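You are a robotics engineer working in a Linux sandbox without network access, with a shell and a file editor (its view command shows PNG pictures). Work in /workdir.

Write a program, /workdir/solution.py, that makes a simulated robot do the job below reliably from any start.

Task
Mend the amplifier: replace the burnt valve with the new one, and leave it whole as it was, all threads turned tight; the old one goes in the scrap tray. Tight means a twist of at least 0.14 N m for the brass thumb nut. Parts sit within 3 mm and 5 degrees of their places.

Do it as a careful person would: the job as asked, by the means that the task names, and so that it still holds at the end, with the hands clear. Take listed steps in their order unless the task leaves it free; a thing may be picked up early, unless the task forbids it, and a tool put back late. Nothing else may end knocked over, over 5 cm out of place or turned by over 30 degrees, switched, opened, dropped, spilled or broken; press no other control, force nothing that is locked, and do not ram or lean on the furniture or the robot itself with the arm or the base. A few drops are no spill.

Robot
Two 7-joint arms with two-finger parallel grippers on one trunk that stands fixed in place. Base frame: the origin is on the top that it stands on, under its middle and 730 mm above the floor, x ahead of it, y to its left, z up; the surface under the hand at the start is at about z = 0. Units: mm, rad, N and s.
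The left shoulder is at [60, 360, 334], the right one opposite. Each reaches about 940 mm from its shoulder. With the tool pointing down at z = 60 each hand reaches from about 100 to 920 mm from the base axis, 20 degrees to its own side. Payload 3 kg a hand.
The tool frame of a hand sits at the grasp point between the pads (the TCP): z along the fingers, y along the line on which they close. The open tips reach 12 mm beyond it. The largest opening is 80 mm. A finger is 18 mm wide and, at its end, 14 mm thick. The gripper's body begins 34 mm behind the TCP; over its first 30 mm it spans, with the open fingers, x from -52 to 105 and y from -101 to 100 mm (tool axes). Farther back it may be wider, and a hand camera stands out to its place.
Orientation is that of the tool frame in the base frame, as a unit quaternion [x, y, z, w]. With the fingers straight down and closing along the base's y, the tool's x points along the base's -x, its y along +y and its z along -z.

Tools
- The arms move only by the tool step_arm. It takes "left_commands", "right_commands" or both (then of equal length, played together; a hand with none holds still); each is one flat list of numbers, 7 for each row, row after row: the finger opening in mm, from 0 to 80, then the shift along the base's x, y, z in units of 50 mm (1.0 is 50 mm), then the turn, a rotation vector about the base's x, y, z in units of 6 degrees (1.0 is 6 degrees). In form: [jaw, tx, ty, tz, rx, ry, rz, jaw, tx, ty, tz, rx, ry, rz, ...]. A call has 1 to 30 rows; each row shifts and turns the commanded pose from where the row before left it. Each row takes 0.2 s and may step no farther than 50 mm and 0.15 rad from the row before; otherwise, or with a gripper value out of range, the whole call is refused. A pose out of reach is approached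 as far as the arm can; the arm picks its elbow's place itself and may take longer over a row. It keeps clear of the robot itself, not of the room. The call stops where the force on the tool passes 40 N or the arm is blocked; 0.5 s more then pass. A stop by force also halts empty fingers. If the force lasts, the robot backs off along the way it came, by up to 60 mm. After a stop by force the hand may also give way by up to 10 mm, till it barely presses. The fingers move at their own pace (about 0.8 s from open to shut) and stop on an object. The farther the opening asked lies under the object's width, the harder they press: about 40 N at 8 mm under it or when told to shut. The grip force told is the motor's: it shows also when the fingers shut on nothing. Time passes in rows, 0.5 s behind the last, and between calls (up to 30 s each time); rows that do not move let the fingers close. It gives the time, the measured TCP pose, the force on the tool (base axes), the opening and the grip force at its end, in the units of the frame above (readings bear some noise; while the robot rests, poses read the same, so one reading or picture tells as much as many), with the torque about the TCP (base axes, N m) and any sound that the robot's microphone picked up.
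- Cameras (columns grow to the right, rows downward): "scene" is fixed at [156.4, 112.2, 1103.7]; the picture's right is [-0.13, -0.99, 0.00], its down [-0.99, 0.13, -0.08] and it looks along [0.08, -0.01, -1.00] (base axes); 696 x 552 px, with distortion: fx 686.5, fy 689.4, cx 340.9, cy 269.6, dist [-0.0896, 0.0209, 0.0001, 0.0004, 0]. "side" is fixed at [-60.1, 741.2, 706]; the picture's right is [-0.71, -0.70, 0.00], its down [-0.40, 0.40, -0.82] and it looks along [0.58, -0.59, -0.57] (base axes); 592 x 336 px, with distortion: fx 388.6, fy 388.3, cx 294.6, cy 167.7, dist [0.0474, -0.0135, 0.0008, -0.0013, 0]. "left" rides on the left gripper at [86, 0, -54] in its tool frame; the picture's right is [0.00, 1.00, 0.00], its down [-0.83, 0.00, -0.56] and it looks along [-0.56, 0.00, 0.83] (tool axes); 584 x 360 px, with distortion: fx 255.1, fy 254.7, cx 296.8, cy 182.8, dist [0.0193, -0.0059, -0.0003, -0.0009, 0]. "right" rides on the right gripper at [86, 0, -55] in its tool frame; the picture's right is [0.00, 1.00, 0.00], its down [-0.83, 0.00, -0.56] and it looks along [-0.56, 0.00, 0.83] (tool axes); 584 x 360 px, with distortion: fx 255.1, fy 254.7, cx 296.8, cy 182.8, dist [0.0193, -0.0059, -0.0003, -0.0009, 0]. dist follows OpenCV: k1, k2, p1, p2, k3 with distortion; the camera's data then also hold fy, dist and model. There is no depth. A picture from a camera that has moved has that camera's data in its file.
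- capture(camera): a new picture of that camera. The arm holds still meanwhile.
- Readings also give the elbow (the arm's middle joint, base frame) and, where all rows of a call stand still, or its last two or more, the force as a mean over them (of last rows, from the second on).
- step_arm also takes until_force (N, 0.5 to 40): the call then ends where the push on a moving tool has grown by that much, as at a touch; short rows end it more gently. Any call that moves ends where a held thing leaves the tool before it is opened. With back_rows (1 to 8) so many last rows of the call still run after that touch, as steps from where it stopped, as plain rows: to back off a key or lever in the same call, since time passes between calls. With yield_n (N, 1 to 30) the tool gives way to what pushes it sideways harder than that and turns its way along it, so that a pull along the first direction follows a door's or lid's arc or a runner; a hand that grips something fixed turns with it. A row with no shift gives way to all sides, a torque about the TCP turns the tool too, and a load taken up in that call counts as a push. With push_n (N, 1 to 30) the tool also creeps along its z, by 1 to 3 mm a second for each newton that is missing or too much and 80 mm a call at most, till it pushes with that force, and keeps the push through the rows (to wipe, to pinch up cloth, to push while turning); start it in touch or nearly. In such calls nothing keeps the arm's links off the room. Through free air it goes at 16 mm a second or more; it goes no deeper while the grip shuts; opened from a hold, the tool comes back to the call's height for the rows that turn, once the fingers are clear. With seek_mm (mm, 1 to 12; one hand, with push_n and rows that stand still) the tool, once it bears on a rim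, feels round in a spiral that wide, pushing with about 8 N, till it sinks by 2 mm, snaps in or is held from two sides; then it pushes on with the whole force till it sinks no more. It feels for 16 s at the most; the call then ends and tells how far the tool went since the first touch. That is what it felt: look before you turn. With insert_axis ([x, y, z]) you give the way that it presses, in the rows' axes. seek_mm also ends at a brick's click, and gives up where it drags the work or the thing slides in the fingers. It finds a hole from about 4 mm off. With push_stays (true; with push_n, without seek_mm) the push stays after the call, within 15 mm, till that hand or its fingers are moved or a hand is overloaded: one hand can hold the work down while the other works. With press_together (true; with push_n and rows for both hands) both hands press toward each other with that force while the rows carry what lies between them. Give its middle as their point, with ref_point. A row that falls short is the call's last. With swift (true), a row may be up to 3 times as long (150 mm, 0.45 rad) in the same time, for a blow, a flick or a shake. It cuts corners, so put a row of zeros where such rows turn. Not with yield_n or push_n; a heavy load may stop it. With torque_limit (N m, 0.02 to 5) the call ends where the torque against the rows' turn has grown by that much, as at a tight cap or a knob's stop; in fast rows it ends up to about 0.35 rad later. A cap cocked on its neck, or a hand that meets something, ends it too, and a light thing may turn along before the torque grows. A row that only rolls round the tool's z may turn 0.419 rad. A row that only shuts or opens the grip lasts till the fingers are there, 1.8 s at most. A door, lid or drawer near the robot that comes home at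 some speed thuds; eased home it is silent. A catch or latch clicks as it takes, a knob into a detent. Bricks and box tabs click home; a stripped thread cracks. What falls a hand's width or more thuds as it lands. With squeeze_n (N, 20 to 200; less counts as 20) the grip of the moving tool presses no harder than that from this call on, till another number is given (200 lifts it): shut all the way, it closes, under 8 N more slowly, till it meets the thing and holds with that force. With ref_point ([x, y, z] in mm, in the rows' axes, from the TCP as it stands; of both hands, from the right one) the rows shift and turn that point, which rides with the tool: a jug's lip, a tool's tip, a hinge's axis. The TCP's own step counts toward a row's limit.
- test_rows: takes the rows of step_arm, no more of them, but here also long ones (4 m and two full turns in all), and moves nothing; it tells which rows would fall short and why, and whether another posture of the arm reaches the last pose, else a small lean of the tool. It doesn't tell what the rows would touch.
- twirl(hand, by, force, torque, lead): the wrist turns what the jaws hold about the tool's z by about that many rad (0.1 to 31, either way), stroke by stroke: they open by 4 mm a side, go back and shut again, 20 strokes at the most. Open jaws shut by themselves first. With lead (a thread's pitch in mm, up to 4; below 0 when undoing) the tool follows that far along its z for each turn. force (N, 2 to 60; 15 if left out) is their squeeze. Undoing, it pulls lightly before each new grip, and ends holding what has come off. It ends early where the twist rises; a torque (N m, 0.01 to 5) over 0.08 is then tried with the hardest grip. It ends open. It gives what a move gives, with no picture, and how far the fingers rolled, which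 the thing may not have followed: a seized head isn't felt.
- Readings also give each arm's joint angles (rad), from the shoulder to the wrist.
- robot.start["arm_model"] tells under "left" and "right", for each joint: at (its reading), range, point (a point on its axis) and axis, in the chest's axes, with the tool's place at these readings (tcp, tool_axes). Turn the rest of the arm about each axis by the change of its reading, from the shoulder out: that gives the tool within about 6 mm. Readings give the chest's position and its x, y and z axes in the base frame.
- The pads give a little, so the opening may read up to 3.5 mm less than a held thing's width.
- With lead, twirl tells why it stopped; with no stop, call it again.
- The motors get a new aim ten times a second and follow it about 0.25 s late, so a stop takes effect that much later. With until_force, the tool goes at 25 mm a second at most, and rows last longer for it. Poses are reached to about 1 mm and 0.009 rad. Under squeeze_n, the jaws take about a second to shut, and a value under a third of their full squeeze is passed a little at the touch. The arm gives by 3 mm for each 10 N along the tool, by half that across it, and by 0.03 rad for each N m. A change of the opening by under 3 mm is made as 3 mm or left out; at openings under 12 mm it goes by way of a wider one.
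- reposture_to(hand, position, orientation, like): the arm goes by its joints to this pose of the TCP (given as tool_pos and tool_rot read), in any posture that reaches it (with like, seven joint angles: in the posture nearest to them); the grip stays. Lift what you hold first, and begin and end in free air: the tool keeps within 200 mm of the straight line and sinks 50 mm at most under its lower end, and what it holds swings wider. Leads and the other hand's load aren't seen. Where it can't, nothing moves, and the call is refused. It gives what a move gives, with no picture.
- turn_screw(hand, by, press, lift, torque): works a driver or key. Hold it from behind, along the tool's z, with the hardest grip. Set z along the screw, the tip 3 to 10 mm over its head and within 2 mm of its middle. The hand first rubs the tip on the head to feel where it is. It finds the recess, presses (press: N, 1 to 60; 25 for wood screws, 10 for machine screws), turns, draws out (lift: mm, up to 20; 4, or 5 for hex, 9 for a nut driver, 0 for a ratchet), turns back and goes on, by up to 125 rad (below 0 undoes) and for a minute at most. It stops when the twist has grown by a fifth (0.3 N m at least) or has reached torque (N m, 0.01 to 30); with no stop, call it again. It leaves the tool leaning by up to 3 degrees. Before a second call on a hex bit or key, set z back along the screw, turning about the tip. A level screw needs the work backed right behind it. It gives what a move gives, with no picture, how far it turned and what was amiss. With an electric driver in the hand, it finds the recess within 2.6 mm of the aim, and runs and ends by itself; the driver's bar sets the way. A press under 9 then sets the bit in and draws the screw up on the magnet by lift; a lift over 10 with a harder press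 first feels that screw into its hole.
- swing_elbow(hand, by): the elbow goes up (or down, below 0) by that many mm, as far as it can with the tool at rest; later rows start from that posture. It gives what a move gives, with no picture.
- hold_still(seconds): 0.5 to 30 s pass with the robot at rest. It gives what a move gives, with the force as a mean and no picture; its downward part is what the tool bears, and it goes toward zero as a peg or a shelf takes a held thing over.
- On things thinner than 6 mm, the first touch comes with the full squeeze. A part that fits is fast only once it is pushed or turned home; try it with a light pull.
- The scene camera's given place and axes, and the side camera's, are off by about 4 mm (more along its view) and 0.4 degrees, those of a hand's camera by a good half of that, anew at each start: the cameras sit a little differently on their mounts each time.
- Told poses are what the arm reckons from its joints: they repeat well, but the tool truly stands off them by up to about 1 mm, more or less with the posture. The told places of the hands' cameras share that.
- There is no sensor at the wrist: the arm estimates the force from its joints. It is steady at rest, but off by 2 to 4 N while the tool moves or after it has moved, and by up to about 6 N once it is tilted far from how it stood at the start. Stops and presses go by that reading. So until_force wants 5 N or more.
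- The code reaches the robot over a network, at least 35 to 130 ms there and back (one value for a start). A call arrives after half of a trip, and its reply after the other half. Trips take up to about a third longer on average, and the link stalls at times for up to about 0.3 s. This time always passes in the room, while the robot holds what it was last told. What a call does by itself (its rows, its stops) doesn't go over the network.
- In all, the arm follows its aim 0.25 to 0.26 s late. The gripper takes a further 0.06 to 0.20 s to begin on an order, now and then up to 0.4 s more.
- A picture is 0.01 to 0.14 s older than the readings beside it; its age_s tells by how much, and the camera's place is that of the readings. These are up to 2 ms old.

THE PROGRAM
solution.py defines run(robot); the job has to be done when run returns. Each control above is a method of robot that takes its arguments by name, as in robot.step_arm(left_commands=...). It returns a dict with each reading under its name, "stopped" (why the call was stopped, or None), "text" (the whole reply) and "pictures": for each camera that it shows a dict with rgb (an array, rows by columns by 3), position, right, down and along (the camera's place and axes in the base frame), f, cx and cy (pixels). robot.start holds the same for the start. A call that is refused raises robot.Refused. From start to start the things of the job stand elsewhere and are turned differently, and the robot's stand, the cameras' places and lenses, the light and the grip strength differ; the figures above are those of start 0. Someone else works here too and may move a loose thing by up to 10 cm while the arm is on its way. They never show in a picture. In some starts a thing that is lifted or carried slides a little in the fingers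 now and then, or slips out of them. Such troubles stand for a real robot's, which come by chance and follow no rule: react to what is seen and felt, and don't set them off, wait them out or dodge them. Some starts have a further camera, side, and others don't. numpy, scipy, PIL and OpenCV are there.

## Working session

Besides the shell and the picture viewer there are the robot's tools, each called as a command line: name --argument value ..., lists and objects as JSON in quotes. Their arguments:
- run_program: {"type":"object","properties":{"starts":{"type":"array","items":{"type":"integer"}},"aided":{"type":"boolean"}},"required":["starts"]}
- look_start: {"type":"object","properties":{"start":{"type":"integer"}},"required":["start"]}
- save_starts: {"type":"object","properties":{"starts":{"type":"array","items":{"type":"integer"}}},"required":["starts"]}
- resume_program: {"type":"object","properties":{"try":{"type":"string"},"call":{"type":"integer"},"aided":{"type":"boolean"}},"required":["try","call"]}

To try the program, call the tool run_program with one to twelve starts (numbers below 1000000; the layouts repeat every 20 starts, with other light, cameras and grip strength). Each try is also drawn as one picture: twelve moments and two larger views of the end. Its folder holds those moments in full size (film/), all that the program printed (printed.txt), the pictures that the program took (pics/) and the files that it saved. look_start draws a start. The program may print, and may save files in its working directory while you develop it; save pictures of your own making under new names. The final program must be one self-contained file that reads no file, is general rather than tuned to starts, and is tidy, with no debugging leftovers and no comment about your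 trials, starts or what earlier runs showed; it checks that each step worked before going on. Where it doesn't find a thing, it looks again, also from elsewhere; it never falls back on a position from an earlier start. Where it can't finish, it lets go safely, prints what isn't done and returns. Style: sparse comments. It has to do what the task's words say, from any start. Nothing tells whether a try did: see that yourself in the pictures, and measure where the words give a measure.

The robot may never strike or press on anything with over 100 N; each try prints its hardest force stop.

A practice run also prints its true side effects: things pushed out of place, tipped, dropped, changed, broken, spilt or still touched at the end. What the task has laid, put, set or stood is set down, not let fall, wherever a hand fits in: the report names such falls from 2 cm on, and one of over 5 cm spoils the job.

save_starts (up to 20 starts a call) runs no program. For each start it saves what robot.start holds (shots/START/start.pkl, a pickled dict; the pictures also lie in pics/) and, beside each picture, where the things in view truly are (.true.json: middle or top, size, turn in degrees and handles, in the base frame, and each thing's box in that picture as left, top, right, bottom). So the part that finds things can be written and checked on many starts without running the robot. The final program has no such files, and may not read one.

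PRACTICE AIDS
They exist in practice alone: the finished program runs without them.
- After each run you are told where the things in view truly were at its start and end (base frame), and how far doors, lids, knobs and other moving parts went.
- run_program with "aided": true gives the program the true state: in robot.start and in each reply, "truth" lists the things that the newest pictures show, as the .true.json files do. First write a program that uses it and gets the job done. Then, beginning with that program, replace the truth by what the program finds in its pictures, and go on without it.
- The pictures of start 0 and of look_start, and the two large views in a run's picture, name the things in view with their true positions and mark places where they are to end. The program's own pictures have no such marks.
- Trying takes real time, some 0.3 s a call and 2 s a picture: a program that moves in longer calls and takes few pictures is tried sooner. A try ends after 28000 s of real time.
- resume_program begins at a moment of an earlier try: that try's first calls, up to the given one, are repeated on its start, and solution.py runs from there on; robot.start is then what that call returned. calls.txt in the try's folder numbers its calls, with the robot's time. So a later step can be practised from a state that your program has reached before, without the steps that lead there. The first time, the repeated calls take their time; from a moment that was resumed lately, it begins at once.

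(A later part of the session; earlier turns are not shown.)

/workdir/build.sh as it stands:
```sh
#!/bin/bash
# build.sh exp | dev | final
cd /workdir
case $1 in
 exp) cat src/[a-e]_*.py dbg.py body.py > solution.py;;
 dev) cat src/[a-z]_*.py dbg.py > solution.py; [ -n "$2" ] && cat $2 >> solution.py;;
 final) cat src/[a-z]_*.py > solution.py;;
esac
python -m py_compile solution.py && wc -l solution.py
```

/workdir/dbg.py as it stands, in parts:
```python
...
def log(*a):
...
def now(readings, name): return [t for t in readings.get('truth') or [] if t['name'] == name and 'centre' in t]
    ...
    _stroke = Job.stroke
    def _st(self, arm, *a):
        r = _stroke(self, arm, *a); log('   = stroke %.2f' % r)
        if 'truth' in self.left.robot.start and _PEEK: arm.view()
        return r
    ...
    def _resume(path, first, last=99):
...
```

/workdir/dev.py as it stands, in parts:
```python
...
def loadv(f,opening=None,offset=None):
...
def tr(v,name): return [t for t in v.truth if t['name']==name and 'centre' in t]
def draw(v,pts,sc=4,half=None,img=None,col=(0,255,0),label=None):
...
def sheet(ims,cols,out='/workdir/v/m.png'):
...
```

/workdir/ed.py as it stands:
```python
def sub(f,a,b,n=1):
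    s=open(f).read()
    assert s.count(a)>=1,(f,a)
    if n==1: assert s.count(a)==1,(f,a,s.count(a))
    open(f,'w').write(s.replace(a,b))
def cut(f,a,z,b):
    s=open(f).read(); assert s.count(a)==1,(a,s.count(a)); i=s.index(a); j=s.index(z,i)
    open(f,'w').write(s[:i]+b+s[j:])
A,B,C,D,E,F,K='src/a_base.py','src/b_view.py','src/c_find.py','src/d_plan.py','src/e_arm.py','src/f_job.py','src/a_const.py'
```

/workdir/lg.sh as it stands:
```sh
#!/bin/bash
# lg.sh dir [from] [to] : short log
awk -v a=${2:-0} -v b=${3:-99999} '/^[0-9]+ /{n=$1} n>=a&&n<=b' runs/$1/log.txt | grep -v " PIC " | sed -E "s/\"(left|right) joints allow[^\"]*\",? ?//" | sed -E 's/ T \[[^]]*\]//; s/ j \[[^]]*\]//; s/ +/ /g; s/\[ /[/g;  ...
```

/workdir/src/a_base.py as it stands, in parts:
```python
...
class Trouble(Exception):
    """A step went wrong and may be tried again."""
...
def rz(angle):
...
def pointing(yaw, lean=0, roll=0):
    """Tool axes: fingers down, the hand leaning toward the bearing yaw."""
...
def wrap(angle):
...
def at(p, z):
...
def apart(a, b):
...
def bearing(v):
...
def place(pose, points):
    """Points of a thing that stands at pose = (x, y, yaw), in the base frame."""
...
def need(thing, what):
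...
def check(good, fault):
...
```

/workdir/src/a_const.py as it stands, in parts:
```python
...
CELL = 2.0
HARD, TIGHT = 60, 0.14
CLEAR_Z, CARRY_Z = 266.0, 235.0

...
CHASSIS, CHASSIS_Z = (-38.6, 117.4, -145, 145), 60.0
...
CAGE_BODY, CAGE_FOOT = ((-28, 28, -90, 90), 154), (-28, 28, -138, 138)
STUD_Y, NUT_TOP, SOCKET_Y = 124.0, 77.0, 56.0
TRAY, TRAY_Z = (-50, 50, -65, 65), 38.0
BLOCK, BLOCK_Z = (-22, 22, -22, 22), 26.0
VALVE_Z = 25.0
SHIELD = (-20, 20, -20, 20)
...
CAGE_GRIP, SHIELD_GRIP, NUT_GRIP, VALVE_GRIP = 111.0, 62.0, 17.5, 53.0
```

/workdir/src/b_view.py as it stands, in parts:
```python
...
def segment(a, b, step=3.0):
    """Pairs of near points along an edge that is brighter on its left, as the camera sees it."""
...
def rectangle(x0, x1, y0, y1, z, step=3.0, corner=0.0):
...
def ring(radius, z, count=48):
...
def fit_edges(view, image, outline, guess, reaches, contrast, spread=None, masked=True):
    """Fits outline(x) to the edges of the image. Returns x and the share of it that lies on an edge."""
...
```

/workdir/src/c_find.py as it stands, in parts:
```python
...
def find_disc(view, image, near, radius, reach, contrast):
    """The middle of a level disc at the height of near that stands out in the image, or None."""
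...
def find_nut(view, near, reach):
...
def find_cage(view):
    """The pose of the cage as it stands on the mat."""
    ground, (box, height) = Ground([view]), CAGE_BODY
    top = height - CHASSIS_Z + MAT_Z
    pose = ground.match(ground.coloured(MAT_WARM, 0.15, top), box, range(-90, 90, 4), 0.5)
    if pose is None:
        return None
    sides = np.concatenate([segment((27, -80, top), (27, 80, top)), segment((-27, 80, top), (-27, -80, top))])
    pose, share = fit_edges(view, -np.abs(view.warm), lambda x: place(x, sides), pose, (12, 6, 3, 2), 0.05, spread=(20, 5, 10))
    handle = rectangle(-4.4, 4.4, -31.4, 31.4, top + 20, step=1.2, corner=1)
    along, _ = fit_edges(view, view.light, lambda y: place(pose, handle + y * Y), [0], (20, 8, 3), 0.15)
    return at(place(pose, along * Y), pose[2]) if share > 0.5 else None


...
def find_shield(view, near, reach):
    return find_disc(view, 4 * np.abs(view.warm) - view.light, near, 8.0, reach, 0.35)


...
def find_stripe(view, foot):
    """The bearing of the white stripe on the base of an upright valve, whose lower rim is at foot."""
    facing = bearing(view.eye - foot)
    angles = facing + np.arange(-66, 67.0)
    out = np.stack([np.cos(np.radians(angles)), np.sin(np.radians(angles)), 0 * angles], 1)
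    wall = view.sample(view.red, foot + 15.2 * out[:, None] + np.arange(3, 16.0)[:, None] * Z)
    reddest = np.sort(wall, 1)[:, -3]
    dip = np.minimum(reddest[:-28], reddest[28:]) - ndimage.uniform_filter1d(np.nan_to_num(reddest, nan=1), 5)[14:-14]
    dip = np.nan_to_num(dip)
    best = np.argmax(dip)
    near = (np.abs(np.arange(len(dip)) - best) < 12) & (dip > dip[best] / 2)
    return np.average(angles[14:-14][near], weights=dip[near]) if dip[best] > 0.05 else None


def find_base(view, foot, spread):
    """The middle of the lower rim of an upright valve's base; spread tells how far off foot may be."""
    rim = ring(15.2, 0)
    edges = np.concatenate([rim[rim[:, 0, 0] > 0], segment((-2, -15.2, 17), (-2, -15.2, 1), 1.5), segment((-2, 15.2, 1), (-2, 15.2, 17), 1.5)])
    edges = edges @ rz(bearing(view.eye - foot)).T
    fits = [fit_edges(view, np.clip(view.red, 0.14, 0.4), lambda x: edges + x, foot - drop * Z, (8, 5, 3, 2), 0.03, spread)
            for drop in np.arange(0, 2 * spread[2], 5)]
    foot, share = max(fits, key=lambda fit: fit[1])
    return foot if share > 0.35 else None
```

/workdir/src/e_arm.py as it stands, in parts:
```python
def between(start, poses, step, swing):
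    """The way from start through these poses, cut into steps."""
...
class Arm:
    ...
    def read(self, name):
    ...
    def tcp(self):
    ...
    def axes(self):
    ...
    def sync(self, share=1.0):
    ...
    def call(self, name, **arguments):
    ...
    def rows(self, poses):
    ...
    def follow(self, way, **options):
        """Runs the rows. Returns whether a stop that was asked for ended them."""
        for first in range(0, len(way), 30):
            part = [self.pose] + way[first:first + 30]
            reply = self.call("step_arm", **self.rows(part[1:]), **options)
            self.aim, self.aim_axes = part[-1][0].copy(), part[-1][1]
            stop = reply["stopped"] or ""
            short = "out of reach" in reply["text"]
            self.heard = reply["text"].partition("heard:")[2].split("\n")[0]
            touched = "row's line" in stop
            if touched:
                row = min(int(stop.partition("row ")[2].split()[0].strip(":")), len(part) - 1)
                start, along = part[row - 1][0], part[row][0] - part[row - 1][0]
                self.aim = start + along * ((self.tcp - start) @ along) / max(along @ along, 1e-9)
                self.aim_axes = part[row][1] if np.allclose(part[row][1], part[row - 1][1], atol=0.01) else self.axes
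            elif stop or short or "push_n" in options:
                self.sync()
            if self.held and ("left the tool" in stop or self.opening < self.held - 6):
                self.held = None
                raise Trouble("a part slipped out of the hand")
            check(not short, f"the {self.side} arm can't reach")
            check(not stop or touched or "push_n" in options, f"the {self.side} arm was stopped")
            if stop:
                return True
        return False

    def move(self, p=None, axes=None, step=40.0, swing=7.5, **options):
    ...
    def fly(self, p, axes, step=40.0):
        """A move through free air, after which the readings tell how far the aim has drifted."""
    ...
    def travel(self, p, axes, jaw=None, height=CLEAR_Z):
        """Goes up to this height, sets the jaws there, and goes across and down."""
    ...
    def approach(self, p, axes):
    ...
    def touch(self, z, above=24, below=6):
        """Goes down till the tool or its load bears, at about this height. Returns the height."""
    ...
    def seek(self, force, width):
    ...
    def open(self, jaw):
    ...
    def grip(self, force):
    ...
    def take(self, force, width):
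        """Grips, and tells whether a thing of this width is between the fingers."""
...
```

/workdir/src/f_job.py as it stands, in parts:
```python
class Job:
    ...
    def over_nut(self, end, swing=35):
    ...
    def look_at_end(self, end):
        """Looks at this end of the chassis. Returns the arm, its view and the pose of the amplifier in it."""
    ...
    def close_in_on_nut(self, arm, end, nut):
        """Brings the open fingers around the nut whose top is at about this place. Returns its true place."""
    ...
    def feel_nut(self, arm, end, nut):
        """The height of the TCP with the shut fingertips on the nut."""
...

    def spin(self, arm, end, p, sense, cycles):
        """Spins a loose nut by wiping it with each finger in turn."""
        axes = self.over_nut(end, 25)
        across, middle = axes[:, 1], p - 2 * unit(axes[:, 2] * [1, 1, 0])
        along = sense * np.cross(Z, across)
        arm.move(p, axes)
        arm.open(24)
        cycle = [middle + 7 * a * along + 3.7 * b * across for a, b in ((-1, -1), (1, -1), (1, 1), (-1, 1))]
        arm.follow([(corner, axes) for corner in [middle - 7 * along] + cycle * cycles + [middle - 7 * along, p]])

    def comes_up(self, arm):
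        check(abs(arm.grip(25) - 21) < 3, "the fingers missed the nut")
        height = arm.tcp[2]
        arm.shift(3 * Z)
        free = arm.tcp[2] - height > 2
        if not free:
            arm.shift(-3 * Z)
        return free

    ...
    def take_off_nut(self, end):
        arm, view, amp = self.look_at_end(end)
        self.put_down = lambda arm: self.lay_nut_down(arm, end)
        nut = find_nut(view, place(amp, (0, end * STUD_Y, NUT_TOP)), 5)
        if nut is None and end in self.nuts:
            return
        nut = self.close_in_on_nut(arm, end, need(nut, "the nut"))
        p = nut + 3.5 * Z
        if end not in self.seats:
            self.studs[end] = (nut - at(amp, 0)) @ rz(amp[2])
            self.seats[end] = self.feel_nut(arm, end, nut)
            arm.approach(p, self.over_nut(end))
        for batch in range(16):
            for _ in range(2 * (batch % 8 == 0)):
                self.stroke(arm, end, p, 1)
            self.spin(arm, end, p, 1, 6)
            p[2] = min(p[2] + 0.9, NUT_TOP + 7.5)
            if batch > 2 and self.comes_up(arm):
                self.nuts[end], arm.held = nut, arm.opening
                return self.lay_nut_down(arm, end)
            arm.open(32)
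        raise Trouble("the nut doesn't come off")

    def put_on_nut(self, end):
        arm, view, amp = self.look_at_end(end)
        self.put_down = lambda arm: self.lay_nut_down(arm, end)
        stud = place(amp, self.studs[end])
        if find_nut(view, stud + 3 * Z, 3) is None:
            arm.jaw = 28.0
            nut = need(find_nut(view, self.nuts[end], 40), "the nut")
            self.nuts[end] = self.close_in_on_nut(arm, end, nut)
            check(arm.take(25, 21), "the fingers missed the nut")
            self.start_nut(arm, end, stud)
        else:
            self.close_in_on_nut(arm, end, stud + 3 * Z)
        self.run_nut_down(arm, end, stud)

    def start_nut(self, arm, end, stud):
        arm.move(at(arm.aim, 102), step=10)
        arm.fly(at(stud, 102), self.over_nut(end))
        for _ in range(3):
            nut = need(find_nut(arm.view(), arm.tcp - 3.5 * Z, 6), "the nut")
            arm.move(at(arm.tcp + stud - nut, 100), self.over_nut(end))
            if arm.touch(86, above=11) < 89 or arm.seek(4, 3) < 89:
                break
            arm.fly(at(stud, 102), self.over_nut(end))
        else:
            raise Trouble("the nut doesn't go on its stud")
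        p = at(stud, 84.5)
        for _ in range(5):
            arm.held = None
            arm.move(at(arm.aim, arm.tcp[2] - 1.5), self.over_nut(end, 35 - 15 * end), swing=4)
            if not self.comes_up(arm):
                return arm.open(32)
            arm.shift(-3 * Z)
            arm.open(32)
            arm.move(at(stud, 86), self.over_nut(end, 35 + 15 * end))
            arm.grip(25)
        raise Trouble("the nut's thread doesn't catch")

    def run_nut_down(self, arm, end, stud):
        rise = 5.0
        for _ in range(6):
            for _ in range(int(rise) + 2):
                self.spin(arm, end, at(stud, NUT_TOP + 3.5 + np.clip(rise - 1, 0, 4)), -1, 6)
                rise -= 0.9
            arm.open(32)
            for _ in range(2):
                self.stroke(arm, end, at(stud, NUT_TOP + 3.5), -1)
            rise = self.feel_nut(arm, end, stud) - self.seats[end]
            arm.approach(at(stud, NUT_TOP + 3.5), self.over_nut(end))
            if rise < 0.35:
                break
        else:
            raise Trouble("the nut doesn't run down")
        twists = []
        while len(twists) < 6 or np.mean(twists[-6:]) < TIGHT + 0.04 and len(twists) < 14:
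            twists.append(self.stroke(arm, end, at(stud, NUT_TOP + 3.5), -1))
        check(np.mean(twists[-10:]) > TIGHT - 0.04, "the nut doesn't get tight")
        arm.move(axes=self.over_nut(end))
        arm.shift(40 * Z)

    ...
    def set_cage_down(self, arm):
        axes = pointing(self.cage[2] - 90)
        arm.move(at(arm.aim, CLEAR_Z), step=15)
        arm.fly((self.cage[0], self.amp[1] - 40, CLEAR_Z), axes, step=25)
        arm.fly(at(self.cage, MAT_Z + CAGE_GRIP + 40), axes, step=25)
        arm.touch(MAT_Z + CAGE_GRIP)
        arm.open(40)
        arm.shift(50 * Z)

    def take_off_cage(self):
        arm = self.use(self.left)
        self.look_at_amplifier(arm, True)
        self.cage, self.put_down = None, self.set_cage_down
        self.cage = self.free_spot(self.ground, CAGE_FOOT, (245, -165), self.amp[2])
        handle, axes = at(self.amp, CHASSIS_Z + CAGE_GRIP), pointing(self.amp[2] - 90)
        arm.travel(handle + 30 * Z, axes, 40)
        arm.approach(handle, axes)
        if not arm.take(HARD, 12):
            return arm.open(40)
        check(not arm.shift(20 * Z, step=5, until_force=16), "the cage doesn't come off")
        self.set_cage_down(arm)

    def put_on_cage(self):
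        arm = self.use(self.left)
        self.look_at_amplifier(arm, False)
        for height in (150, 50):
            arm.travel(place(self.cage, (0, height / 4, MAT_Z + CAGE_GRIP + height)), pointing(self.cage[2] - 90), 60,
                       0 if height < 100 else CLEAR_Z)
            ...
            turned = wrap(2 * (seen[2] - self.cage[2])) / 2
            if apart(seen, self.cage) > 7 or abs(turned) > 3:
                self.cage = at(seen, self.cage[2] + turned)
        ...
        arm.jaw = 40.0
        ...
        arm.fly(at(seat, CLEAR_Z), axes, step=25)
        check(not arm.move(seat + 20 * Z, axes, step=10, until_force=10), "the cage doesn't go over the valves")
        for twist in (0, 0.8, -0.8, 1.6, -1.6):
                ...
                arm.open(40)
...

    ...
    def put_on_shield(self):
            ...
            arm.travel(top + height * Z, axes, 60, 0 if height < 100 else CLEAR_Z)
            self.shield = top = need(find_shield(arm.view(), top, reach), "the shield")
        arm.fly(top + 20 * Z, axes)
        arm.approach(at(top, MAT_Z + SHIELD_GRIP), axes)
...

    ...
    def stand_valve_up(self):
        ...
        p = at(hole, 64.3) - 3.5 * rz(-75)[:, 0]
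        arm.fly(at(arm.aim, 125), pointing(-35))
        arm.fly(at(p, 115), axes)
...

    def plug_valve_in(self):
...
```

```bash
cd /workdir && for s in 0 4 7 9 11 18; do grep "= feel_nut" runs/035_start$s/log.txt | awk '{printf "%s ", $3}'; echo -n " spins:"; grep -c "spin/open" runs/035_start$s/log.txt; done; W=150 ./lg.sh 035_start11 465 600 | grep "TRUTH\|= find_n\|= feel\|stroke at.*op 20" | sed 's/<-.*//' | awk '/stroke at/{n++; if(n%4) next} {print}'; cat > t.py <<'E'
from dev import *
ims=[]
for f in sorted(glob.glob('runs/03[25]_*/p*plug_valve_in.pkl')):
    v=loadv(f); t=tr(v,'new valve')[0]; foot=np.array(t['centre'])-27*Z
    if foot[2]<100 or len(ims)>11: continue
    b=find_base(v,v.tcp-53*Z,(.7,.7,8)); s=find_stripe(v,b); rim=ring(15.2,0)[:,0]+b
    ims.append(draw(v,np.r_[rim,rim+18*Z],sc=2.5,half=(52,50),label=f[5:16]+str((b-foot).round(1))+' %.1f'%wrap(s-t['yaw']+90)))
sheet(ims,6)
E
python t.py
```

```text
92.2 92.2 92.2 92.1  spins:25
92.3 92.1 91.7 92.1  spins:25
92.5 92.2 92.3 92.5  spins:25
92.0 92.4 92.2 91.9  spins:24
91.5 92.2 92.2 91.6 91.5  spins:31
92.4 92.1  spins:25
 TRUTH [('brass thumb nutL', [351.0, 198.0, 91.0], -90.0, 1)]
 = find_nut [350.11 196.84 98.3] 
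 = feel_nut 91.6 
522 759.1 r put_on_nut/run_nut_down/stroke at [351.5 198.7 80.5] F [4.6 3.4 3.3] op 20.8 36.2 
538 781.1 r put_on_nut/run_nut_down/stroke at [351.5 198.9 80.5] F [4.1 3.3 4.6] op 20.8 36.0 
554 803.4 r put_on_nut/run_nut_down/stroke at [351.3 199.4 80.9] F [3.7 1.5 3.3] op 20.8 36.0 
570 825.7 r put_on_nut/run_nut_down/stroke at [350.2 202.2 81.7] F [0.3 6.4 2.] op 20.8 36.1 
 TRUTH [('valve cage', [351.0, 74.0, 117.0], -90.0, 0), ('brass thumb nutL', [352.0, 199.0, 70.0], -138.0, 0), ('brass thumb nutR', [352.0, -49.0, 70.
 = find_nut [351.18 197.2 80.] 
 = find_nut [350.46 196.36 80.] 
 = find_nut [350.87 196.42 80.] 
```

View /workdir/v/m.png

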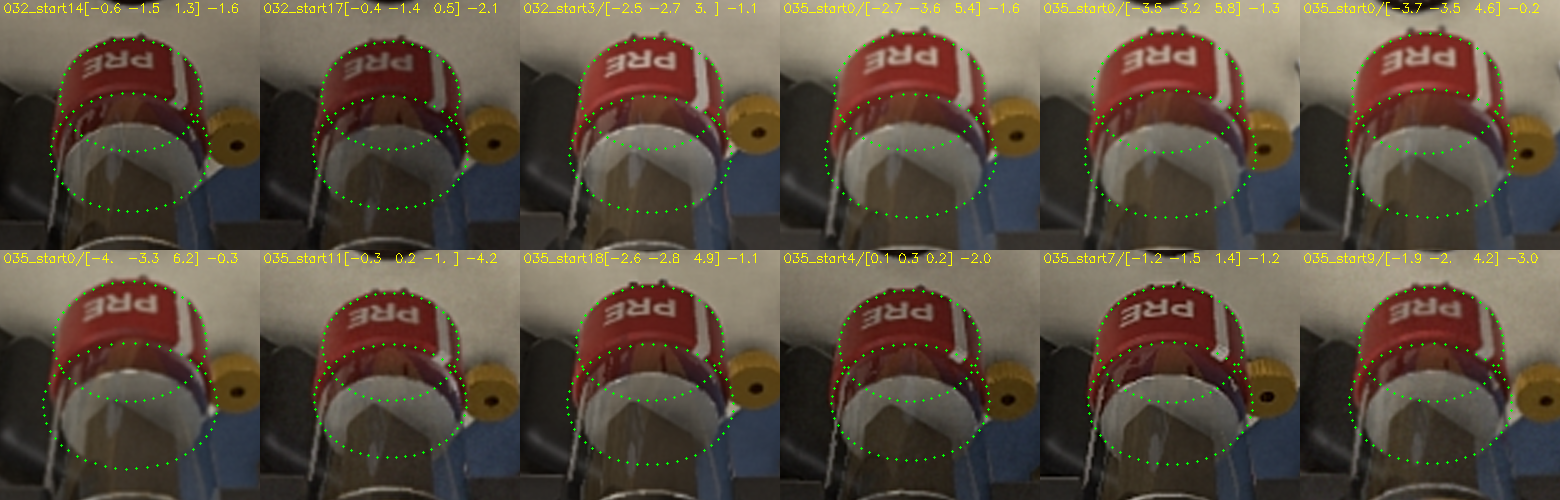

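```bash
cd /workdir && grep "^5[5-7][0-9] " runs/035_start11/log.txt | tail -14 | sed 's/put_on_nut\/run_nut_down\///; s/run_nut_down\///; s/  */ /g' | cut -c1-190; grep "^52[0-3] " runs/035_start11/log.txt | sed 's/put_on_nut\/run_nut_down\///; s/run_nut_down\///; s/  */ /g' | cut -c1-190; grep "= fit_chassis\|= find_nut" runs/035_start11/log.txt | sed -n '1,5p;18,24p' | cut -c1-90;  echo; W=140 ./lg.sh 035_start18 10 165 | grep "TRUTH\|= find_n\|= fit\|comes_up at\|grip" | sed 's/<-.*//' | awk 'NR<14 || NR>52'
```

```text
566 820.1 r stroke at [351.4 199.1 80.9] F [6.1 1.2 3.7] T [ 0.08 0.26 -0.25] op 20.8 36.5 j [ 0.98 0.9 0.31 1.38 -0.62 1.47 -0.43] 
567 821.0 r stroke/open at [350.9 199.1 80.8] F [3.5 0.3 3.5] T [ 0.1 0.19 -0.36] op 31.7 0.0 j [ 0.98 0.9 0.31 1.38 -0.62 1.47 -0.43] 
568 822.4 r stroke at [351.6 198.5 80.8] F [1.9 1. 3.4] T [-0.05 0.27 -0.16] op 31.7 0.0 j [ 0.96 0.76 0.33 1.66 -0.88 1.2 -0.69] 
569 823.5 r stroke/grip {'squeeze_n': 60} at [351.1 199.1 80.8] F [ 0.6 -0.5 4.3] T [ 0.09 0.14 -0.01] op 20.8 35.6 j [ 0.96 0.76 0.32 1.66 -0.88 1.2 -0.69] 
570 825.7 r stroke at [350.2 202.2 81.7] F [0.3 6.4 2. ] T [ 0.22 -0.14 0.11] op 20.8 36.1 j [ 0.99 0.9 0.3 1.37 -0.62 1.47 -0.43] 
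571 827.3 r stroke/open at [350.2 202.1 81.6] F [ 0.8 -0.8 2.1] T [ 0.18 -0.11 -0.12] op 31.7 0.0 j [ 0.99 0.9 0.3 1.37 -0.62 1.47 -0.43] 
572 828.2 r attempt/recover/open at [350.2 202.2 81.6] F [ 0.9 -1. 2.1] T [ 0.22 -0.11 -0.12] op 39.8 0.0 j [ 0.99 0.9 0.3 1.37 -0.62 1.47 -0.43] 
573 829.2 r attempt/recover at [351.6 198.3 141.3] F [0. 1.6 1.5] T [-0.06 -0.06 -0.25] op 39.8 0.0 j [ 0.98 0.8 0.32 1.4 -0.59 1.54 -0.46] 
574 830.3 r look_at_end/travel/fly at [351.3 198.1 266.6] F [2.2 0.5 3.9] T [ 0.13 0.18 -0.28] op 39.8 0.0 j [ 0.98 0.65 0.34 1.31 -0.55 1.74 -0.55] 
575 831.3 r look_at_end/travel/fly at [350.6 199.9 266. ] F [0.7 0.3 4.6] T [ 0.15 0.13 -0.14] op 31.7 0.1 j [ 0.96 0.57 0.37 1.47 -0.66 1.6 -0.73] 
576 832.0 r look_at_end/travel/fly at [351.2 199.4 229.8] F [-0.6 1.7 2.7] T [ 0.03 -0.11 -0.07] op 31.7 0.0 j [ 0.96 0.61 0.36 1.5 -0.67 1.55 -0.68] 
577 PIC p0577_r_look_at_end
578 833.3 r put_on_nut/close_in_on_nut/fly at [351.1 197.3 124.2] F [0.7 0.5 4.4] T [ 0.13 -0.05 -0.05] op 31.7 0.1 j [ 0.97 0.75 0.33 1.54 -0.72 1.4 -0.59] 
579 PIC p0579_r_close_in_on_nut
520 755.8 r stroke at [351.1 198.7 80.3] F [2.1 1. 4.4] T [ 0.07 0.25 -0.24] op 31.7 0.1 j [ 0.9 0.78 0.41 1.66 -0.94 1.23 -0.66] 
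521 757.0 r stroke/grip {'squeeze_n': 60} at [351.3 198.9 80.3] F [2.7 1.3 4. ] T [ 0.2 0.13 -0.13] op 20.8 36.0 j [ 0.9 0.78 0.41 1.66 -0.94 1.24 -0.66] 
522 759.1 r stroke at [351.5 198.7 80.5] F [4.6 3.4 3.3] T [-0.17 0.21 -0.29] op 20.8 36.2 j [ 0.93 0.91 0.39 1.38 -0.68 1.49 -0.41] 
523 760.1 r stroke/open at [350.5 198.7 80.7] F [2. 2.9 2.7] T [-0.06 0.07 -0.31] op 31.7 0.1 j [ 0.93 0.91 0.39 1.38 -0.68 1.49 -0.4 ] 
   = fit_chassis [351.93  74.2    0.05] <- ['[350.  74.   0.]']
   = find_nut [351.26 198.08  77.  ] <- ['[351.82 198.2   77.  ]']
   = find_nut [351.04 197.78  77.  ] <- ['[351.26 198.08  77.  ]']
   = find_nut [351.35 197.93  77.  ] <- ['[351.04 197.78  77.  ]']
   = fit_chassis [353.46  76.05  -0.11] <- ['[350.  74.   0.]']
   = find_nut [380.56 -58.01  74.  ] <- ['[379.98 -56.54  74.  ]']
   = find_nut [380.52 -57.95  74.  ] <- ['[380.56 -58.01  74.  ]']
   = find_nut [353.66 -48.19  98.9 ] <- ['[353.4 -48.1  98.9]']
   = fit_chassis [351.54  74.27   0.15] <- ['[350.9   74.85  -0.04]']
   = find_nut None <- ['[350.74 197.99  80.  ]']
   = find_nut [380.54 205.59  74.  ] <- ['[381.5 205.   74. ]']
   = find_nut [380.95 205.85  74.  ] <- ['[380.54 205.59  74.  ]']

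 = fit_chassis [355.01 124.49 -0.01] 
 = find_nut [355.11 247.6 77.] 
 TRUTH [('burnt valve', [352.0, 181.0, 87.0], -90.0, 0)]
 = find_nut [355.23 247.4 77.] 
 = find_nut [355.16 247.63 77.] 
34 34.1 r take_off_nut/stroke/grip {'squeeze_n': 60} at [352.9 247.7 80.1] F [-2.7 -1.4 0.3] op 20.9 38.7 
38 39.6 r take_off_nut/stroke/grip {'squeeze_n': 60} at [353.1 247.2 80.7] F [-2.4 -2.2 0.6] op 20.9 39.2 
56 77.9 r g/comes_up/grip {'squeeze_n': 25} at [353.6 247.5 82.9] F [-4.5 -2.3 -0.2] op 21.2 21.2 
57 78.7 r take_off_nut/g/comes_up at [353.6 247.5 82.9] F [-3.2 0.8 -7.] op 21.2 21.2 
58 79.5 r take_off_nut/g/comes_up at [353.6 247.5 82.9] F [-4.1 -1.2 -1.6] op 21.2 22.1 
63 89.4 r g/comes_up/grip {'squeeze_n': 25} at [353.2 248.3 84.3] F [-3.5 -0.1 0.7] op 20.9 23.3 
64 90.2 r take_off_nut/g/comes_up at [353.3 248.3 84.3] F [-4.9 -1.8 -4.9] op 20.9 22.3 
65 90.9 r take_off_nut/g/comes_up at [353.3 248.3 84.3] F [-6.4 -5.8 2.6] op 20.9 22.9 
 = find_nut [355.83 248.94 77.] 
 = find_nut [355.51 249.24 77.] 
165 247.6 r take_off_nut/stroke/grip {'squeeze_n': 60} at [354.3 249.3 80.] F [-0.3 0. 0.3] op 20.9 39.0 
```

```bash
cd /workdir && cat > t.py <<'E'
from dev import *
ims=[]
for f in sorted(glob.glob('runs/03[25]_*/p*put_on_shield.pkl')):
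    v=loadv(f); t=tr(v,'valve shield')[0]; top=np.array(t['centre'])+38*Z
    b=find_shield(v,top+[1,1,0],40 if v.tcp[2]>150 else 10)
    if 'start18' in f and len(ims)>17: continue
    ims.append(draw(v,ring(8,0,12)[:,0]+top,sc=1.6,half=(50,50),label=f[5:16]+str(None if b is None else (b-top)[:2].round(1))))
sheet(ims,9)
E
python t.py
```

```text
(no output)
```

View /workdir/v/m.png

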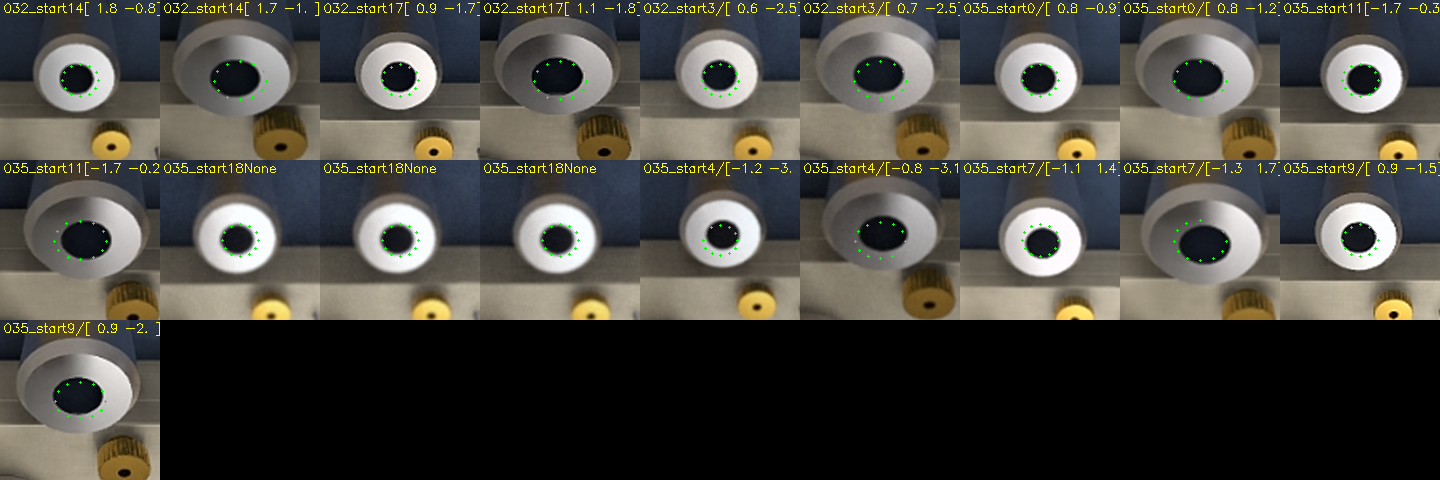

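```bash
cd /workdir && cat > /tmp/x.py <<'E'
def run(robot):
    job = Job(robot); end = 1
    arm, view, amp = job.look_at_end(end)
    nut = job.close_in_on_nut(arm, end, find_nut(view, place(amp, (0, end * STUD_Y, NUT_TOP)), 5))
    p = nut + 3.5 * Z
    def yaw():
        arm.view(); return [t['yaw'] for t in now(arm.readings, 'brass thumb nut') if apart(t['centre'], p) < 10]
    def stroke(force, limit, swing=4):
        arm.move(p, job.over_nut(end, 50))
        if force: arm.grip(force)
        way = between(arm.pose, [(p, job.over_nut(end, 20))], 40, swing)
        r = arm.call('step_arm', **arm.rows(way), torque_limit=limit); arm.sync(); arm.open(32)
        return 'X' if r['stopped'] else '-'
    L = (0.1, 0.15, 0.2, 0.25, 0.3, 0.35, 0.4, 0.5, 0.6, 0.8)
    print(L)
    for force in (0, 20, 0, 30, 200):
        if force: [stroke(force, 5) for _ in range(2)]
        print(force, ' '.join(stroke(force, l) + stroke(force, l) for l in L), yaw())
_resume('/workdir/runs/032_start3/state01.pkl', 1)
E
./build.sh dev /tmp/x.py
```

```text
1335 solution.py
```

resume_program --try "032_start3" --call 10 --aided true

```text
start 3: the program ran to its end; ended at 595 s after 401 calls; force stops 0; side effects: none; picture: runs/036_start3/film.png
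truly, at the start (base frame, mm): valve cage middle [352.0, 25.0, 117.0], turned -90.0 degrees; new valve middle [390.0, 294.0, 25.0], turned 89.0 degrees; output valve middle [352.0, 25.0, 93.0], turned -90.0 degrees; rectifier valve middle [353.0, -31.0, 90.0], turned -90.0 degrees; valve shield middle [352.0, 81.0, 98.0], turned -90.0 degrees; brass thumb nut middle [352.0, 149.0, 70.0], turned -90.0 degrees; brass thumb nut middle [353.0, -99.0, 70.0], turned -90.0 degrees; scrap tray top [440.0, -265.0, 14.0], turned -90.0 degrees; leaflet middle [604.0, 25.0, 143.0], turned -90.0 degrees; scrap tray middle [440.0, -265.0, 24.0], turned -90.0 degrees; amplifier chassis middle [385.0, 25.0, 66.0], turned -90.0 degrees; blue job board middle [440.0, 25.0, 13.0], turned -90.0 degrees
truly, at the end (base frame, mm): valve cage middle [353.0, 26.0, 117.0], turned -90.0 degrees; new valve middle [391.0, 294.0, 25.0], turned 89.0 degrees; output valve middle [353.0, 26.0, 93.0], turned -90.0 degrees; rectifier valve middle [353.0, -30.0, 90.0], turned -90.0 degrees; valve shield middle [353.0, 82.0, 98.0], turned -90.0 degrees; brass thumb nut middle [353.0, 150.0, 70.0], turned -139.0 degrees; brass thumb nut middle [353.0, -98.0, 70.0], turned -90.0 degrees; burnt valve middle [353.0, 82.0, 87.0], turned -90.0 degrees; scrap tray top [440.0, -265.0, 14.0], turned -90.0 degrees; amplifier chassis middle [386.0, 26.0, 66.0], turned -90.0 degrees; blue job board middle [441.0, 26.0, 13.0], turned -90.0 degrees; leaflet middle [604.0, 25.0, 143.0], turned -90.0 degrees; scrap tray middle [440.0, -265.0, 24.0], turned -90.0 degrees
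(0.1, 0.15, 0.2, 0.25, 0.3, 0.35, 0.4, 0.5, 0.6, 0.8)
0 -- -- -- -- -- -- -- -- -- -- [-90.0]
20 XX -- -- XX -X X- -- -- -- -- [-120.0]
0 -- X- -- -- -- -- -- -- -- -- [-120.0]
30 -X XX -X XX -X -- -X -- -- -- [-128.0]
200 XX XX XX XX XX XX XX -- -- -- [-139.0]
```

```bash
cd /workdir && grep -m1 "torque" runs/036_start3/log.txt | cut -c1-10; grep -m1 "stopped in" runs/036_start3/log.txt | cut -c1-10;  grep -h "stopped in" runs/036_start3/log.txt | tail -1 | sed 's/.*stopped/stopped/'; W=120 ./lg.sh 035_start18 18 62 | grep -v "^ =\|TRUTH" | sed 's/take_off_nut\///; s/{.*}//; s/attempt\///' | cut -c1-85 | awk 'NR<18 || NR>28'; for d in runs/03[25]_start*; do awk '/^STATE/{s=$2} /spin\/open/{n[s]++} END{printf "%s/%s %s/%s | ", n[1],n[2],n[10],n[11]}' $d/log.txt; done
```

```text
24 23.8 r 
94 126.2 r
stopped in row 8 (right hand): the torque grew by the amount asked; the commanded pose is now the measured one']
19 20.0 r close_in_on_nut/fly at [355. 247.6 98.5] F [1.3 0. -1.4] op 31.7 0.1 
21 20.9 r close_in_on_nut/fly at [354.8 247.9 97.7] F [0.5 0.4 -1.2] op 31.7 0.1 
22 22.1 r close_in_on_nut/approach  at [355. 247.8 80.6] F [1.2 0.5 -0.3] op 31.7 0.0
23 22.8 r g/feel_nut at [355.1 247.7 101.5] F [1.4 0.4 -1.1] op 31.7 0.1 
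24 24.0 r g/feel_nut at [355.2 247.8 101.6] F [1.5 0.3 -1.1] op 0.0 30.5 
25 24.9 r g/feel_nut  at [355.2 247.8 101.6] F [1.4 0.4 -1.1] op 0.0 30.3 
26 25.7 r feel_nut/g/touch at [355.1 248. 100.] F [1.1 0.5 -0.9] op 0.0 30.4 
27 27.0 r feel_nut/g/touch  at [355.4 248.6 92.4] F [1. 0.4 -0.3] op 0.0 30.5 ['stop 
28 27.8 r g/feel_nut at [355.6 247.8 92.4] F [1.2 -0.7 2.] op 0.0 30.4 
29 28.5 r g/feel_nut at [355.2 247.7 101.3] F [0.4 -0.7 -1.3] op 0.0 30.4 
30 29.7 r g/feel_nut/open at [355.3 247.6 101.7] F [0.2 -0.6 -1.3] op 32.0 0.1 
31 30.4 r g/feel_nut/fly at [355.3 247.6 101.7] F [0.1 -0.6 -1.3] op 32.0 0.0 
32 31.8 r approach  at [355.1 247.5 80.9] F [1.3 1.3 -0.7] op 32.0 0.0 
33 33.0 r stroke at [355. 247.3 80.2] F [1.6 0.8 -1.2] op 32.0 0.1 
34 34.1 r stroke/grip  at [352.9 247.7 80.1] F [-2.7 -1.4 0.3] op 20.9 38.7 
35 36.3 r stroke at [353.5 248.6 80.2] F [-0.8 2.5 -0.5] op 20.9 38.7 
36 37.2 r stroke/open at [354.7 247.9 80.4] F [0.2 1.5 -0.8] op 32.0 0.0 
48 60.5 r open at [355.2 247.3 80.9] F [0.3 0.4 -0.2] op 32.0 0.0 
49 61.3 r spin at [355.5 248.2 82.5] F [0.3 0. -0.8] op 32.0 0.1 
50 62.2 r spin/open at [354.9 247.9 82.5] F [-2. -0.5 -0.4] op 24.5 1.0 
51 68.2 r spin at [354.6 247.8 81.6] F [-1.3 1.1 -1.7] op 24.5 1.0 
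52 69.1 r open at [355.9 247.9 82.9] F [0.7 1.4 -1.8] op 32.4 0.1 
53 69.9 r spin at [355.5 247.8 83.7] F [0.8 1.5 -1.5] op 32.4 0.1 
54 70.8 r spin/open at [354.8 247.9 83.6] F [-1.7 0.4 -1.4] op 24.8 0.6 
55 76.8 r spin at [354.6 247.8 82.8] F [-1.5 0.2 -1.2] op 24.8 1.1 
56 77.9 r g/comes_up/grip  at [353.6 247.5 82.9] F [-4.5 -2.3 -0.2] op 21.2 21.2 
57 78.7 r g/comes_up at [353.6 247.5 82.9] F [-3.2 0.8 -7.] op 21.2 21.2 
58 79.5 r g/comes_up at [353.6 247.5 82.9] F [-4.1 -1.2 -1.6] op 21.2 22.1 
59 80.8 r open at [353.7 247.5 82.9] F [1. 0.8 -1.6] op 32.0 0.0 
60 81.6 r spin at [355.5 247.9 83.6] F [0.7 0.9 -1.1] op 32.0 0.0 
61 82.5 r spin/open at [355.2 247.8 84.2] F [-1.8 -0.5 0.4] op 25.6 1.4 
62 88.5 r spin at [353.8 248.6 84.2] F [-2.2 0.6 -1.] op 23.0 0.9 
12/5 / | 6/5 7/7 | 8/6 7/ | 6/5 7/7 | 5/5 / | 5/5 / | 6/5 7/7 | 5/5 7/14 | 20/5 / | 7/4 / | 6/5 7/7 | 5/4 / | 6/5 7/7 | 5/5 7/7 | 
```

```bash
cd /workdir && python - <<'E'
from ed import *
s=open(C).read(); s=s[:s.index("def find_base(")]+'''def find_base(view, foot, loose):
    """The middle of the lower rim of an upright valve's base. It may lie off foot sideways and in the direction loose."""
    rim, facing = ring(BASE_RADIUS, 0), rz(bearing(view.eye - foot))
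    edges = np.concatenate([rim[rim[:, 0, 0] > 0], segment((-2, -BASE_RADIUS, 17), (-2, -BASE_RADIUS, 1), 1.5),
                            segment((-2, BASE_RADIUS, 1), (-2, BASE_RADIUS, 17), 1.5)]) @ facing.T
    ways = np.array([Y, loose]) @ facing.T
    fits = [fit_edges(view, np.clip(view.red, 0.14, 0.4), lambda x: edges + foot + x @ ways, (0, shift), (8, 5, 3, 2), 0.03)
            for shift in (0, -4, -9)]
    x, share = max(fits, key=lambda fit: fit[1])
    return foot + x @ ways if share > 0.35 else None
'''; open(C,'w').write(s)
sub(C,"foot + 15.2 * out","foot + BASE_RADIUS * out")
sub(K,"VALVE_Z = 25.0","VALVE_Z, BASE_RADIUS = 25.0, 15.6")
sub(C,"find_disc(view, 4 * np.abs(view.warm) - view.light, near, 8.0, reach, 0.35)","find_disc(view, 2 * np.abs(view.warm) - view.grey / 100, near, 7.8, reach, 0.15)")
E
cat > t.py <<'E'
from dev import *
import collections
for R in (15.6,16.0):
  BASE_RADIUS=R; globals_=find_base.__globals__; globals_['BASE_RADIUS']=R
  H=[];Bk=[];miss=0
  for f in sorted(glob.glob('runs/03[025]_*/p*plug_valve_in.pkl')):
    v=loadv(f); t=tr(v,'new valve')[0]; foot=np.array(t['centre'])-27*Z
    hand=foot[2]>100
    b=find_base(v,v.tcp-53*Z,Z) if hand else find_base(v,at(foot,26)+[1,-1,0],X)
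    if b is None: miss+=1; continue
    s=find_stripe(v,b); a=wrap(t['yaw']-90-bearing(v.eye-foot))
    (H if hand else Bk).append([*(b-foot),a,np.nan if s is None else wrap(s-t['yaw']+90)])
  print(R,miss); print(np.array(H).T.round(1)); Bk=np.array(Bk); print(Bk[:,:2].mean(0),Bk[:,:2].std(0)); print(Bk[np.isfinite(Bk[:,4])|(abs(Bk[:,3])<60)][:,3:].T.round(0))
E=[];r=[]
for f in sorted(glob.glob('runs/03[25]_*/p*put_on_shield.pkl')):
    v=loadv(f); t=tr(v,'valve shield')[0]; top=np.array(t['centre'])+38*Z
    b=find_shield(v,top+[1,1,0],40 if v.tcp[2]>150 else 10); E.append([np.nan]*2 if b is None else (b-top)[:2])
print(np.array(E).T.round(1))
E=[]
for f in sorted(glob.glob('runs/03[25]_*/p*put_on_cage.pkl')):
    v=loadv(f); t=tr(v,'valve cage')[0]; b=find_cage(v); E.append([np.nan]*3 if b is None else b-at(t['centre'],t['yaw']+90))
print(np.array(E).T.round(1))
E
python t.py
```

```text
15.6 0
[[  0.2  -0.2  -0.5  -2.3   0.2   0.1   0.1   0.7  -0.2   0.3   0.7  -0.5   0.7]
 [ -0.9  -1.3  -1.6  -3.   -0.7   1.    0.7   1.3   0.3  -0.1   0.6  -1.    0.3]
 [ -0.2   1.3   1.4   3.7   0.1  -2.6  -4.2  -3.4  -0.5  -0.5  -0.1   0.7  -0.6]
 [-39.9 -37.8 -38.2 -39.  -40.4 -41.  -42.4 -39.9 -41.6 -39.2 -39.2 -38.3 -41.6]
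 [ -2.6  -1.1  -0.3  -0.9  -2.   -1.8  -0.9  -2.8  -1.6  -1.3  -1.3  -0.4  -3.6]]
[0.07 0.7 ] [1.08 0.93]
[[-24. -24. -24.  -0. -26. -28.   5. -25. -26. -24. -23.]
 [ -1.  -1.  -0.   0.  -0.  -0.  -1.  -2.  -1.  -1.  -0.]]
16.0 0
[[  0.3  -0.1  -0.4  -2.5   0.3   0.4   0.3   0.7  -0.1   0.5   0.9  -0.4   0.9]
 [ -1.   -1.4  -1.7  -2.8  -0.9   0.7   0.4   1.3   0.1  -0.3   0.4  -1.1   0.2]
 [  0.4   2.    2.1   4.3   0.7  -1.9  -3.3  -2.7   0.2   0.1   0.6   1.4   0.1]
 [-39.9 -37.8 -38.2 -39.  -40.4 -41.  -42.4 -39.9 -41.6 -39.2 -39.2 -38.3 -41.6]
 [ -1.3   0.3   1.    2.8  -1.5  -2.1  -0.9  -0.2  -1.   -0.6  -1.    0.   -2.9]]
[0.2  0.48] [0.78 0.77]
[[-24. -24. -24.  -0. -26. -28. -65.   5. -25. -26. -24. -23.]
 [ -0.  -0.  -0.   0.   0.   0.  67.  -1.  -1.  -0.   0.   0.]]
[[ 1.7  1.6  0.8  1.   0.5  0.6  0.8  0.7 -1.7 -1.8  1.5  1.5  1.4 -1.1 -1.  -1.1 -1.4  0.8  0.8]
 [-0.8 -1.  -1.8 -1.7 -2.5 -2.5 -0.9 -1.1 -0.3 -0.2 -0.5 -0.6 -0.4 -3.  -3.   1.4  1.7 -1.5 -2. ]]
[[-1.2 -0.3 -1.1 -0.9 -1.3 -1.  -0.4 -0.2 -0.7 -0.6 -0.1 -0.   0.4  0.7 -1.2 -0.6  0.9  1.4]
 [ 2.7  3.3  2.6  2.6  1.8  3.6  2.5  3.9  1.9  2.3  2.7  3.1  3.   3.3  0.3  0.5  1.5  2.5]
 [-0.  -0.   0.2  0.1  0.2  0.2  0.4  0.3  0.1  0.2 -0.1 -0.1 -0.2 -0.1  0.1  0.1 -0.  -0. ]]
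```

```bash
cd /workdir && cat > t.py <<'E'
from dev import *
for d in sorted(glob.glob('runs/03[025]_*')):
  last=0
  for f in sorted(glob.glob(d+'/p*plug_valve_in.pkl')):
    v=loadv(f); t=tr(v,'new valve')[0]
    if t['centre'][2]>100 and last<100: print(t['yaw'],(np.array(t['centre'])-v.tcp).round(1),end='; ')
    last=t['centre'][2]
E
python t.py; grep -h -B3 "slipped" runs/035_start11/log.txt | cut -c1-130
python - <<'E'
from ed import *
sub(K,"25.0, 15.6","25.0, 16.0")
sub(C,"rectangle(-4.4, 4.4, -31.4, 31.4,","rectangle(-4.4, 4.4, -29, 34,")
sub(E,'''            check(not stop or touched or "push_n" in options, f"the {self.side} arm was stopped")''','''            check(not stop or touched or "torque grew" in stop or "push_n" in options, f"the {self.side} arm was stopped")''')
cut(F,"    def stroke(","    def spin",'''    def grip_nut(self, arm, p, force):
        """Grips the nut on its stud. That draws the hand over its middle, and p is corrected by as much."""
        before, across = arm.tcp, arm.axes[:, 1]
        check(abs(arm.grip(force) - NUT_WIDTH) < 3, "the fingers missed the nut")
        p += 0.8 * across * ((arm.tcp - before) @ across)

    def stroke(self, arm, end, p, sense, **options):
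        """Turns the nut by the little that the cage leaves room for; sense 1 undoes it."""
        first, last = (20, 50) if sense * end > 0 else (50, 20)
        arm.move(p, self.over_nut(end, first))
        self.grip_nut(arm, p, 60 if sense > 0 else 40)
        stopped = arm.move(p, self.over_nut(end, last), swing=4, **options)
        arm.open(32)
        return stopped

''')
sub(F,'''    def comes_up(self, arm):
        check(abs(arm.grip(25) - 21) < 3, "the fingers missed the nut")
''','''    def comes_up(self, arm, p):
        self.grip_nut(arm, p, 25)
''')
sub(F,"batch > 2 and self.comes_up(arm)","batch > 2 and self.comes_up(arm, p)")
sub(F,"if not self.comes_up(arm):","if not self.comes_up(arm, p):")
sub(F,"arm.take(25, 21)","arm.take(25, NUT_WIDTH)")
sub(F,"arm.take(HARD, 12)","arm.take(60, 12)",0)
sub(K,"HARD, TIGHT = 60, 0.14\n","")
sub(K,"STUD_Y, NUT_TOP, SOCKET_Y = 124.0, 77.0, 56.0","STUD_Y, NUT_TOP, NUT_WIDTH, SOCKET_Y = 124.0, 77.0, 21.0, 56.0\nTIGHT = 0.22")
cut(F,"    def run_nut_down(","        arm.move(axes=self.over_nut(end))",'''    def run_nut_down(self, arm, end, stud):
        p, rise = at(stud, NUT_TOP + 3.5), 5.0
        self.grip_nut(arm, p, 25)
        arm.open(32)
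        for _ in range(6):
            for _ in range(int(rise) + 2):
                self.spin(arm, end, p + np.clip(rise - 1, 0, 4) * Z, -1, 6)
                rise -= 0.9
            arm.open(32)
            for _ in range(2):
                self.stroke(arm, end, p, -1)
            rise = self.feel_nut(arm, end, at(p, NUT_TOP)) - self.seats[end]
            arm.approach(p, self.over_nut(end))
            if rise < 0.9 and self.tighten(arm, end, p):
                break
        else:
            raise Trouble("the nut doesn't get tight")
''')
sub(F,"    def run_nut_down(",'''    def tighten(self, arm, end, p):
        """Tells whether the nut has borne the twist that was asked in three strokes."""
        borne = 0
        for _ in range(10):
            borne += self.stroke(arm, end, p, -1, torque_limit=TIGHT)
            if borne == 3:
                return True
        return False

    def run_nut_down(''')
sub('dbg.py',"""    def _st(self, arm, *a):
        r = _stroke(self, arm, *a); log('   = stroke %.2f' % r)""","""    def _st(self, arm, *a, **k):
        r = _stroke(self, arm, *a, **k); log('   = stroke', int(r))""")
# cage
cut(F,"        handle, axes = at(self.amp, CHASSIS_Z + CAGE_GRIP)","        check(not arm.shift(20",'''        axes = pointing(self.amp[2] - 90)
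        for aside in (0, -12, 12):
            handle = place(self.amp, (aside, 0, CHASSIS_Z + CAGE_GRIP))
            arm.travel(handle + 48 * Z, axes, 48, 0 if aside else CLEAR_Z)
            if arm.touch(handle[2], above=48, below=0) > handle[2] + 3:
                arm.shift(4 * Z)
            if arm.aim[2] < handle[2] + 27 and arm.take(60, 12):
                break
            arm.open(48)
            arm.move(handle + 48 * Z)
        else:
            raise Trouble("the fingers missed the cage")
        arm.move(at(self.amp, arm.aim[2]), step=4, until_force=8)
''')
cut(F,"        check(not arm.move(seat + 20 * Z","                arm.open(40)\n                return arm.shift(50",'''        check(not arm.move(seat + 28 * Z, axes, step=10, until_force=10), "the cage doesn't go over the valves")
        for along, twist in ((0, 0), (0, 0.8), (0, -0.8), (5, 0), (-5, 0), (0, 1.6), (0, -1.6)):
            arm.move(place(self.amp, (0, along, seat[2] + 28)), rz(twist) @ axes, step=8)
            height = arm.touch(seat[2], above=28)
            if height < seat[2] + 7 or arm.seek(5, 4) < height - 9:
''')
sub(F,"if apart(seen, self.cage) > 7 or","if apart(seen, self.cage) > 6 or")
sub(F,'''            self.shield = top = need(find_shield(arm.view(), top, reach), "the shield")
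''','''            seen = need(find_shield(arm.view(), top, reach), "the shield")
            if apart(seen, top) > 4:
                self.shield = top = seen
''')
sub(F,'''        arm.fly(at(arm.aim, 125), pointing(-35))''','''        arm.fly(at(hole, 125), pointing(-35), step=30)''')
E
```

```text
-90.0 [  0.1   0.5 -26.2]; -88.0 [  0.5   0.9 -26.5]; -88.0 [  0.3   1.8 -25.6]; -89.0 [  2.6   2.7 -26.4]; -89.0 [ -0.4   1.  -26.1]; -89.0 [ -0.9  -1.1 -25.6]; -92.0 [  0.1  -0.1 -26.2]; -89.0 [ -0.4   0.2 -25.8]; -88.0 [ -1.   -0.3 -26.9]; -88.0 [  0.3   1.2 -26.2]; -92.0 [ -0.6  -0.5 -25.9]; 250 336.3 l stand_valve_up/grasp_valve/approach  {'until_force': 9} at [442.2 405.8  28.1] F [ 1.1 -1.8  1.6] T [-0.05  0.23  0.06
251 337.6 l grasp_valve/take/grip  {'squeeze_n': 30} at [442.2 405.8  28.1] F [ 1.1 -1.9  1.8] T [-0.03  0.24  0.06] op 26.8 28.0 
252 339.0 l attempt/stand_valve_up   at [441.7 405.3  75.7] F [ 0.  -4.3  1.9] T [ 0.12  0.12 -0.25] op 1.6 0.2 j [-0.08  0.35  0.
!!! TROUBLE ('a part slipped out of the hand',) ['attempt', 'stand_valve_up']
```

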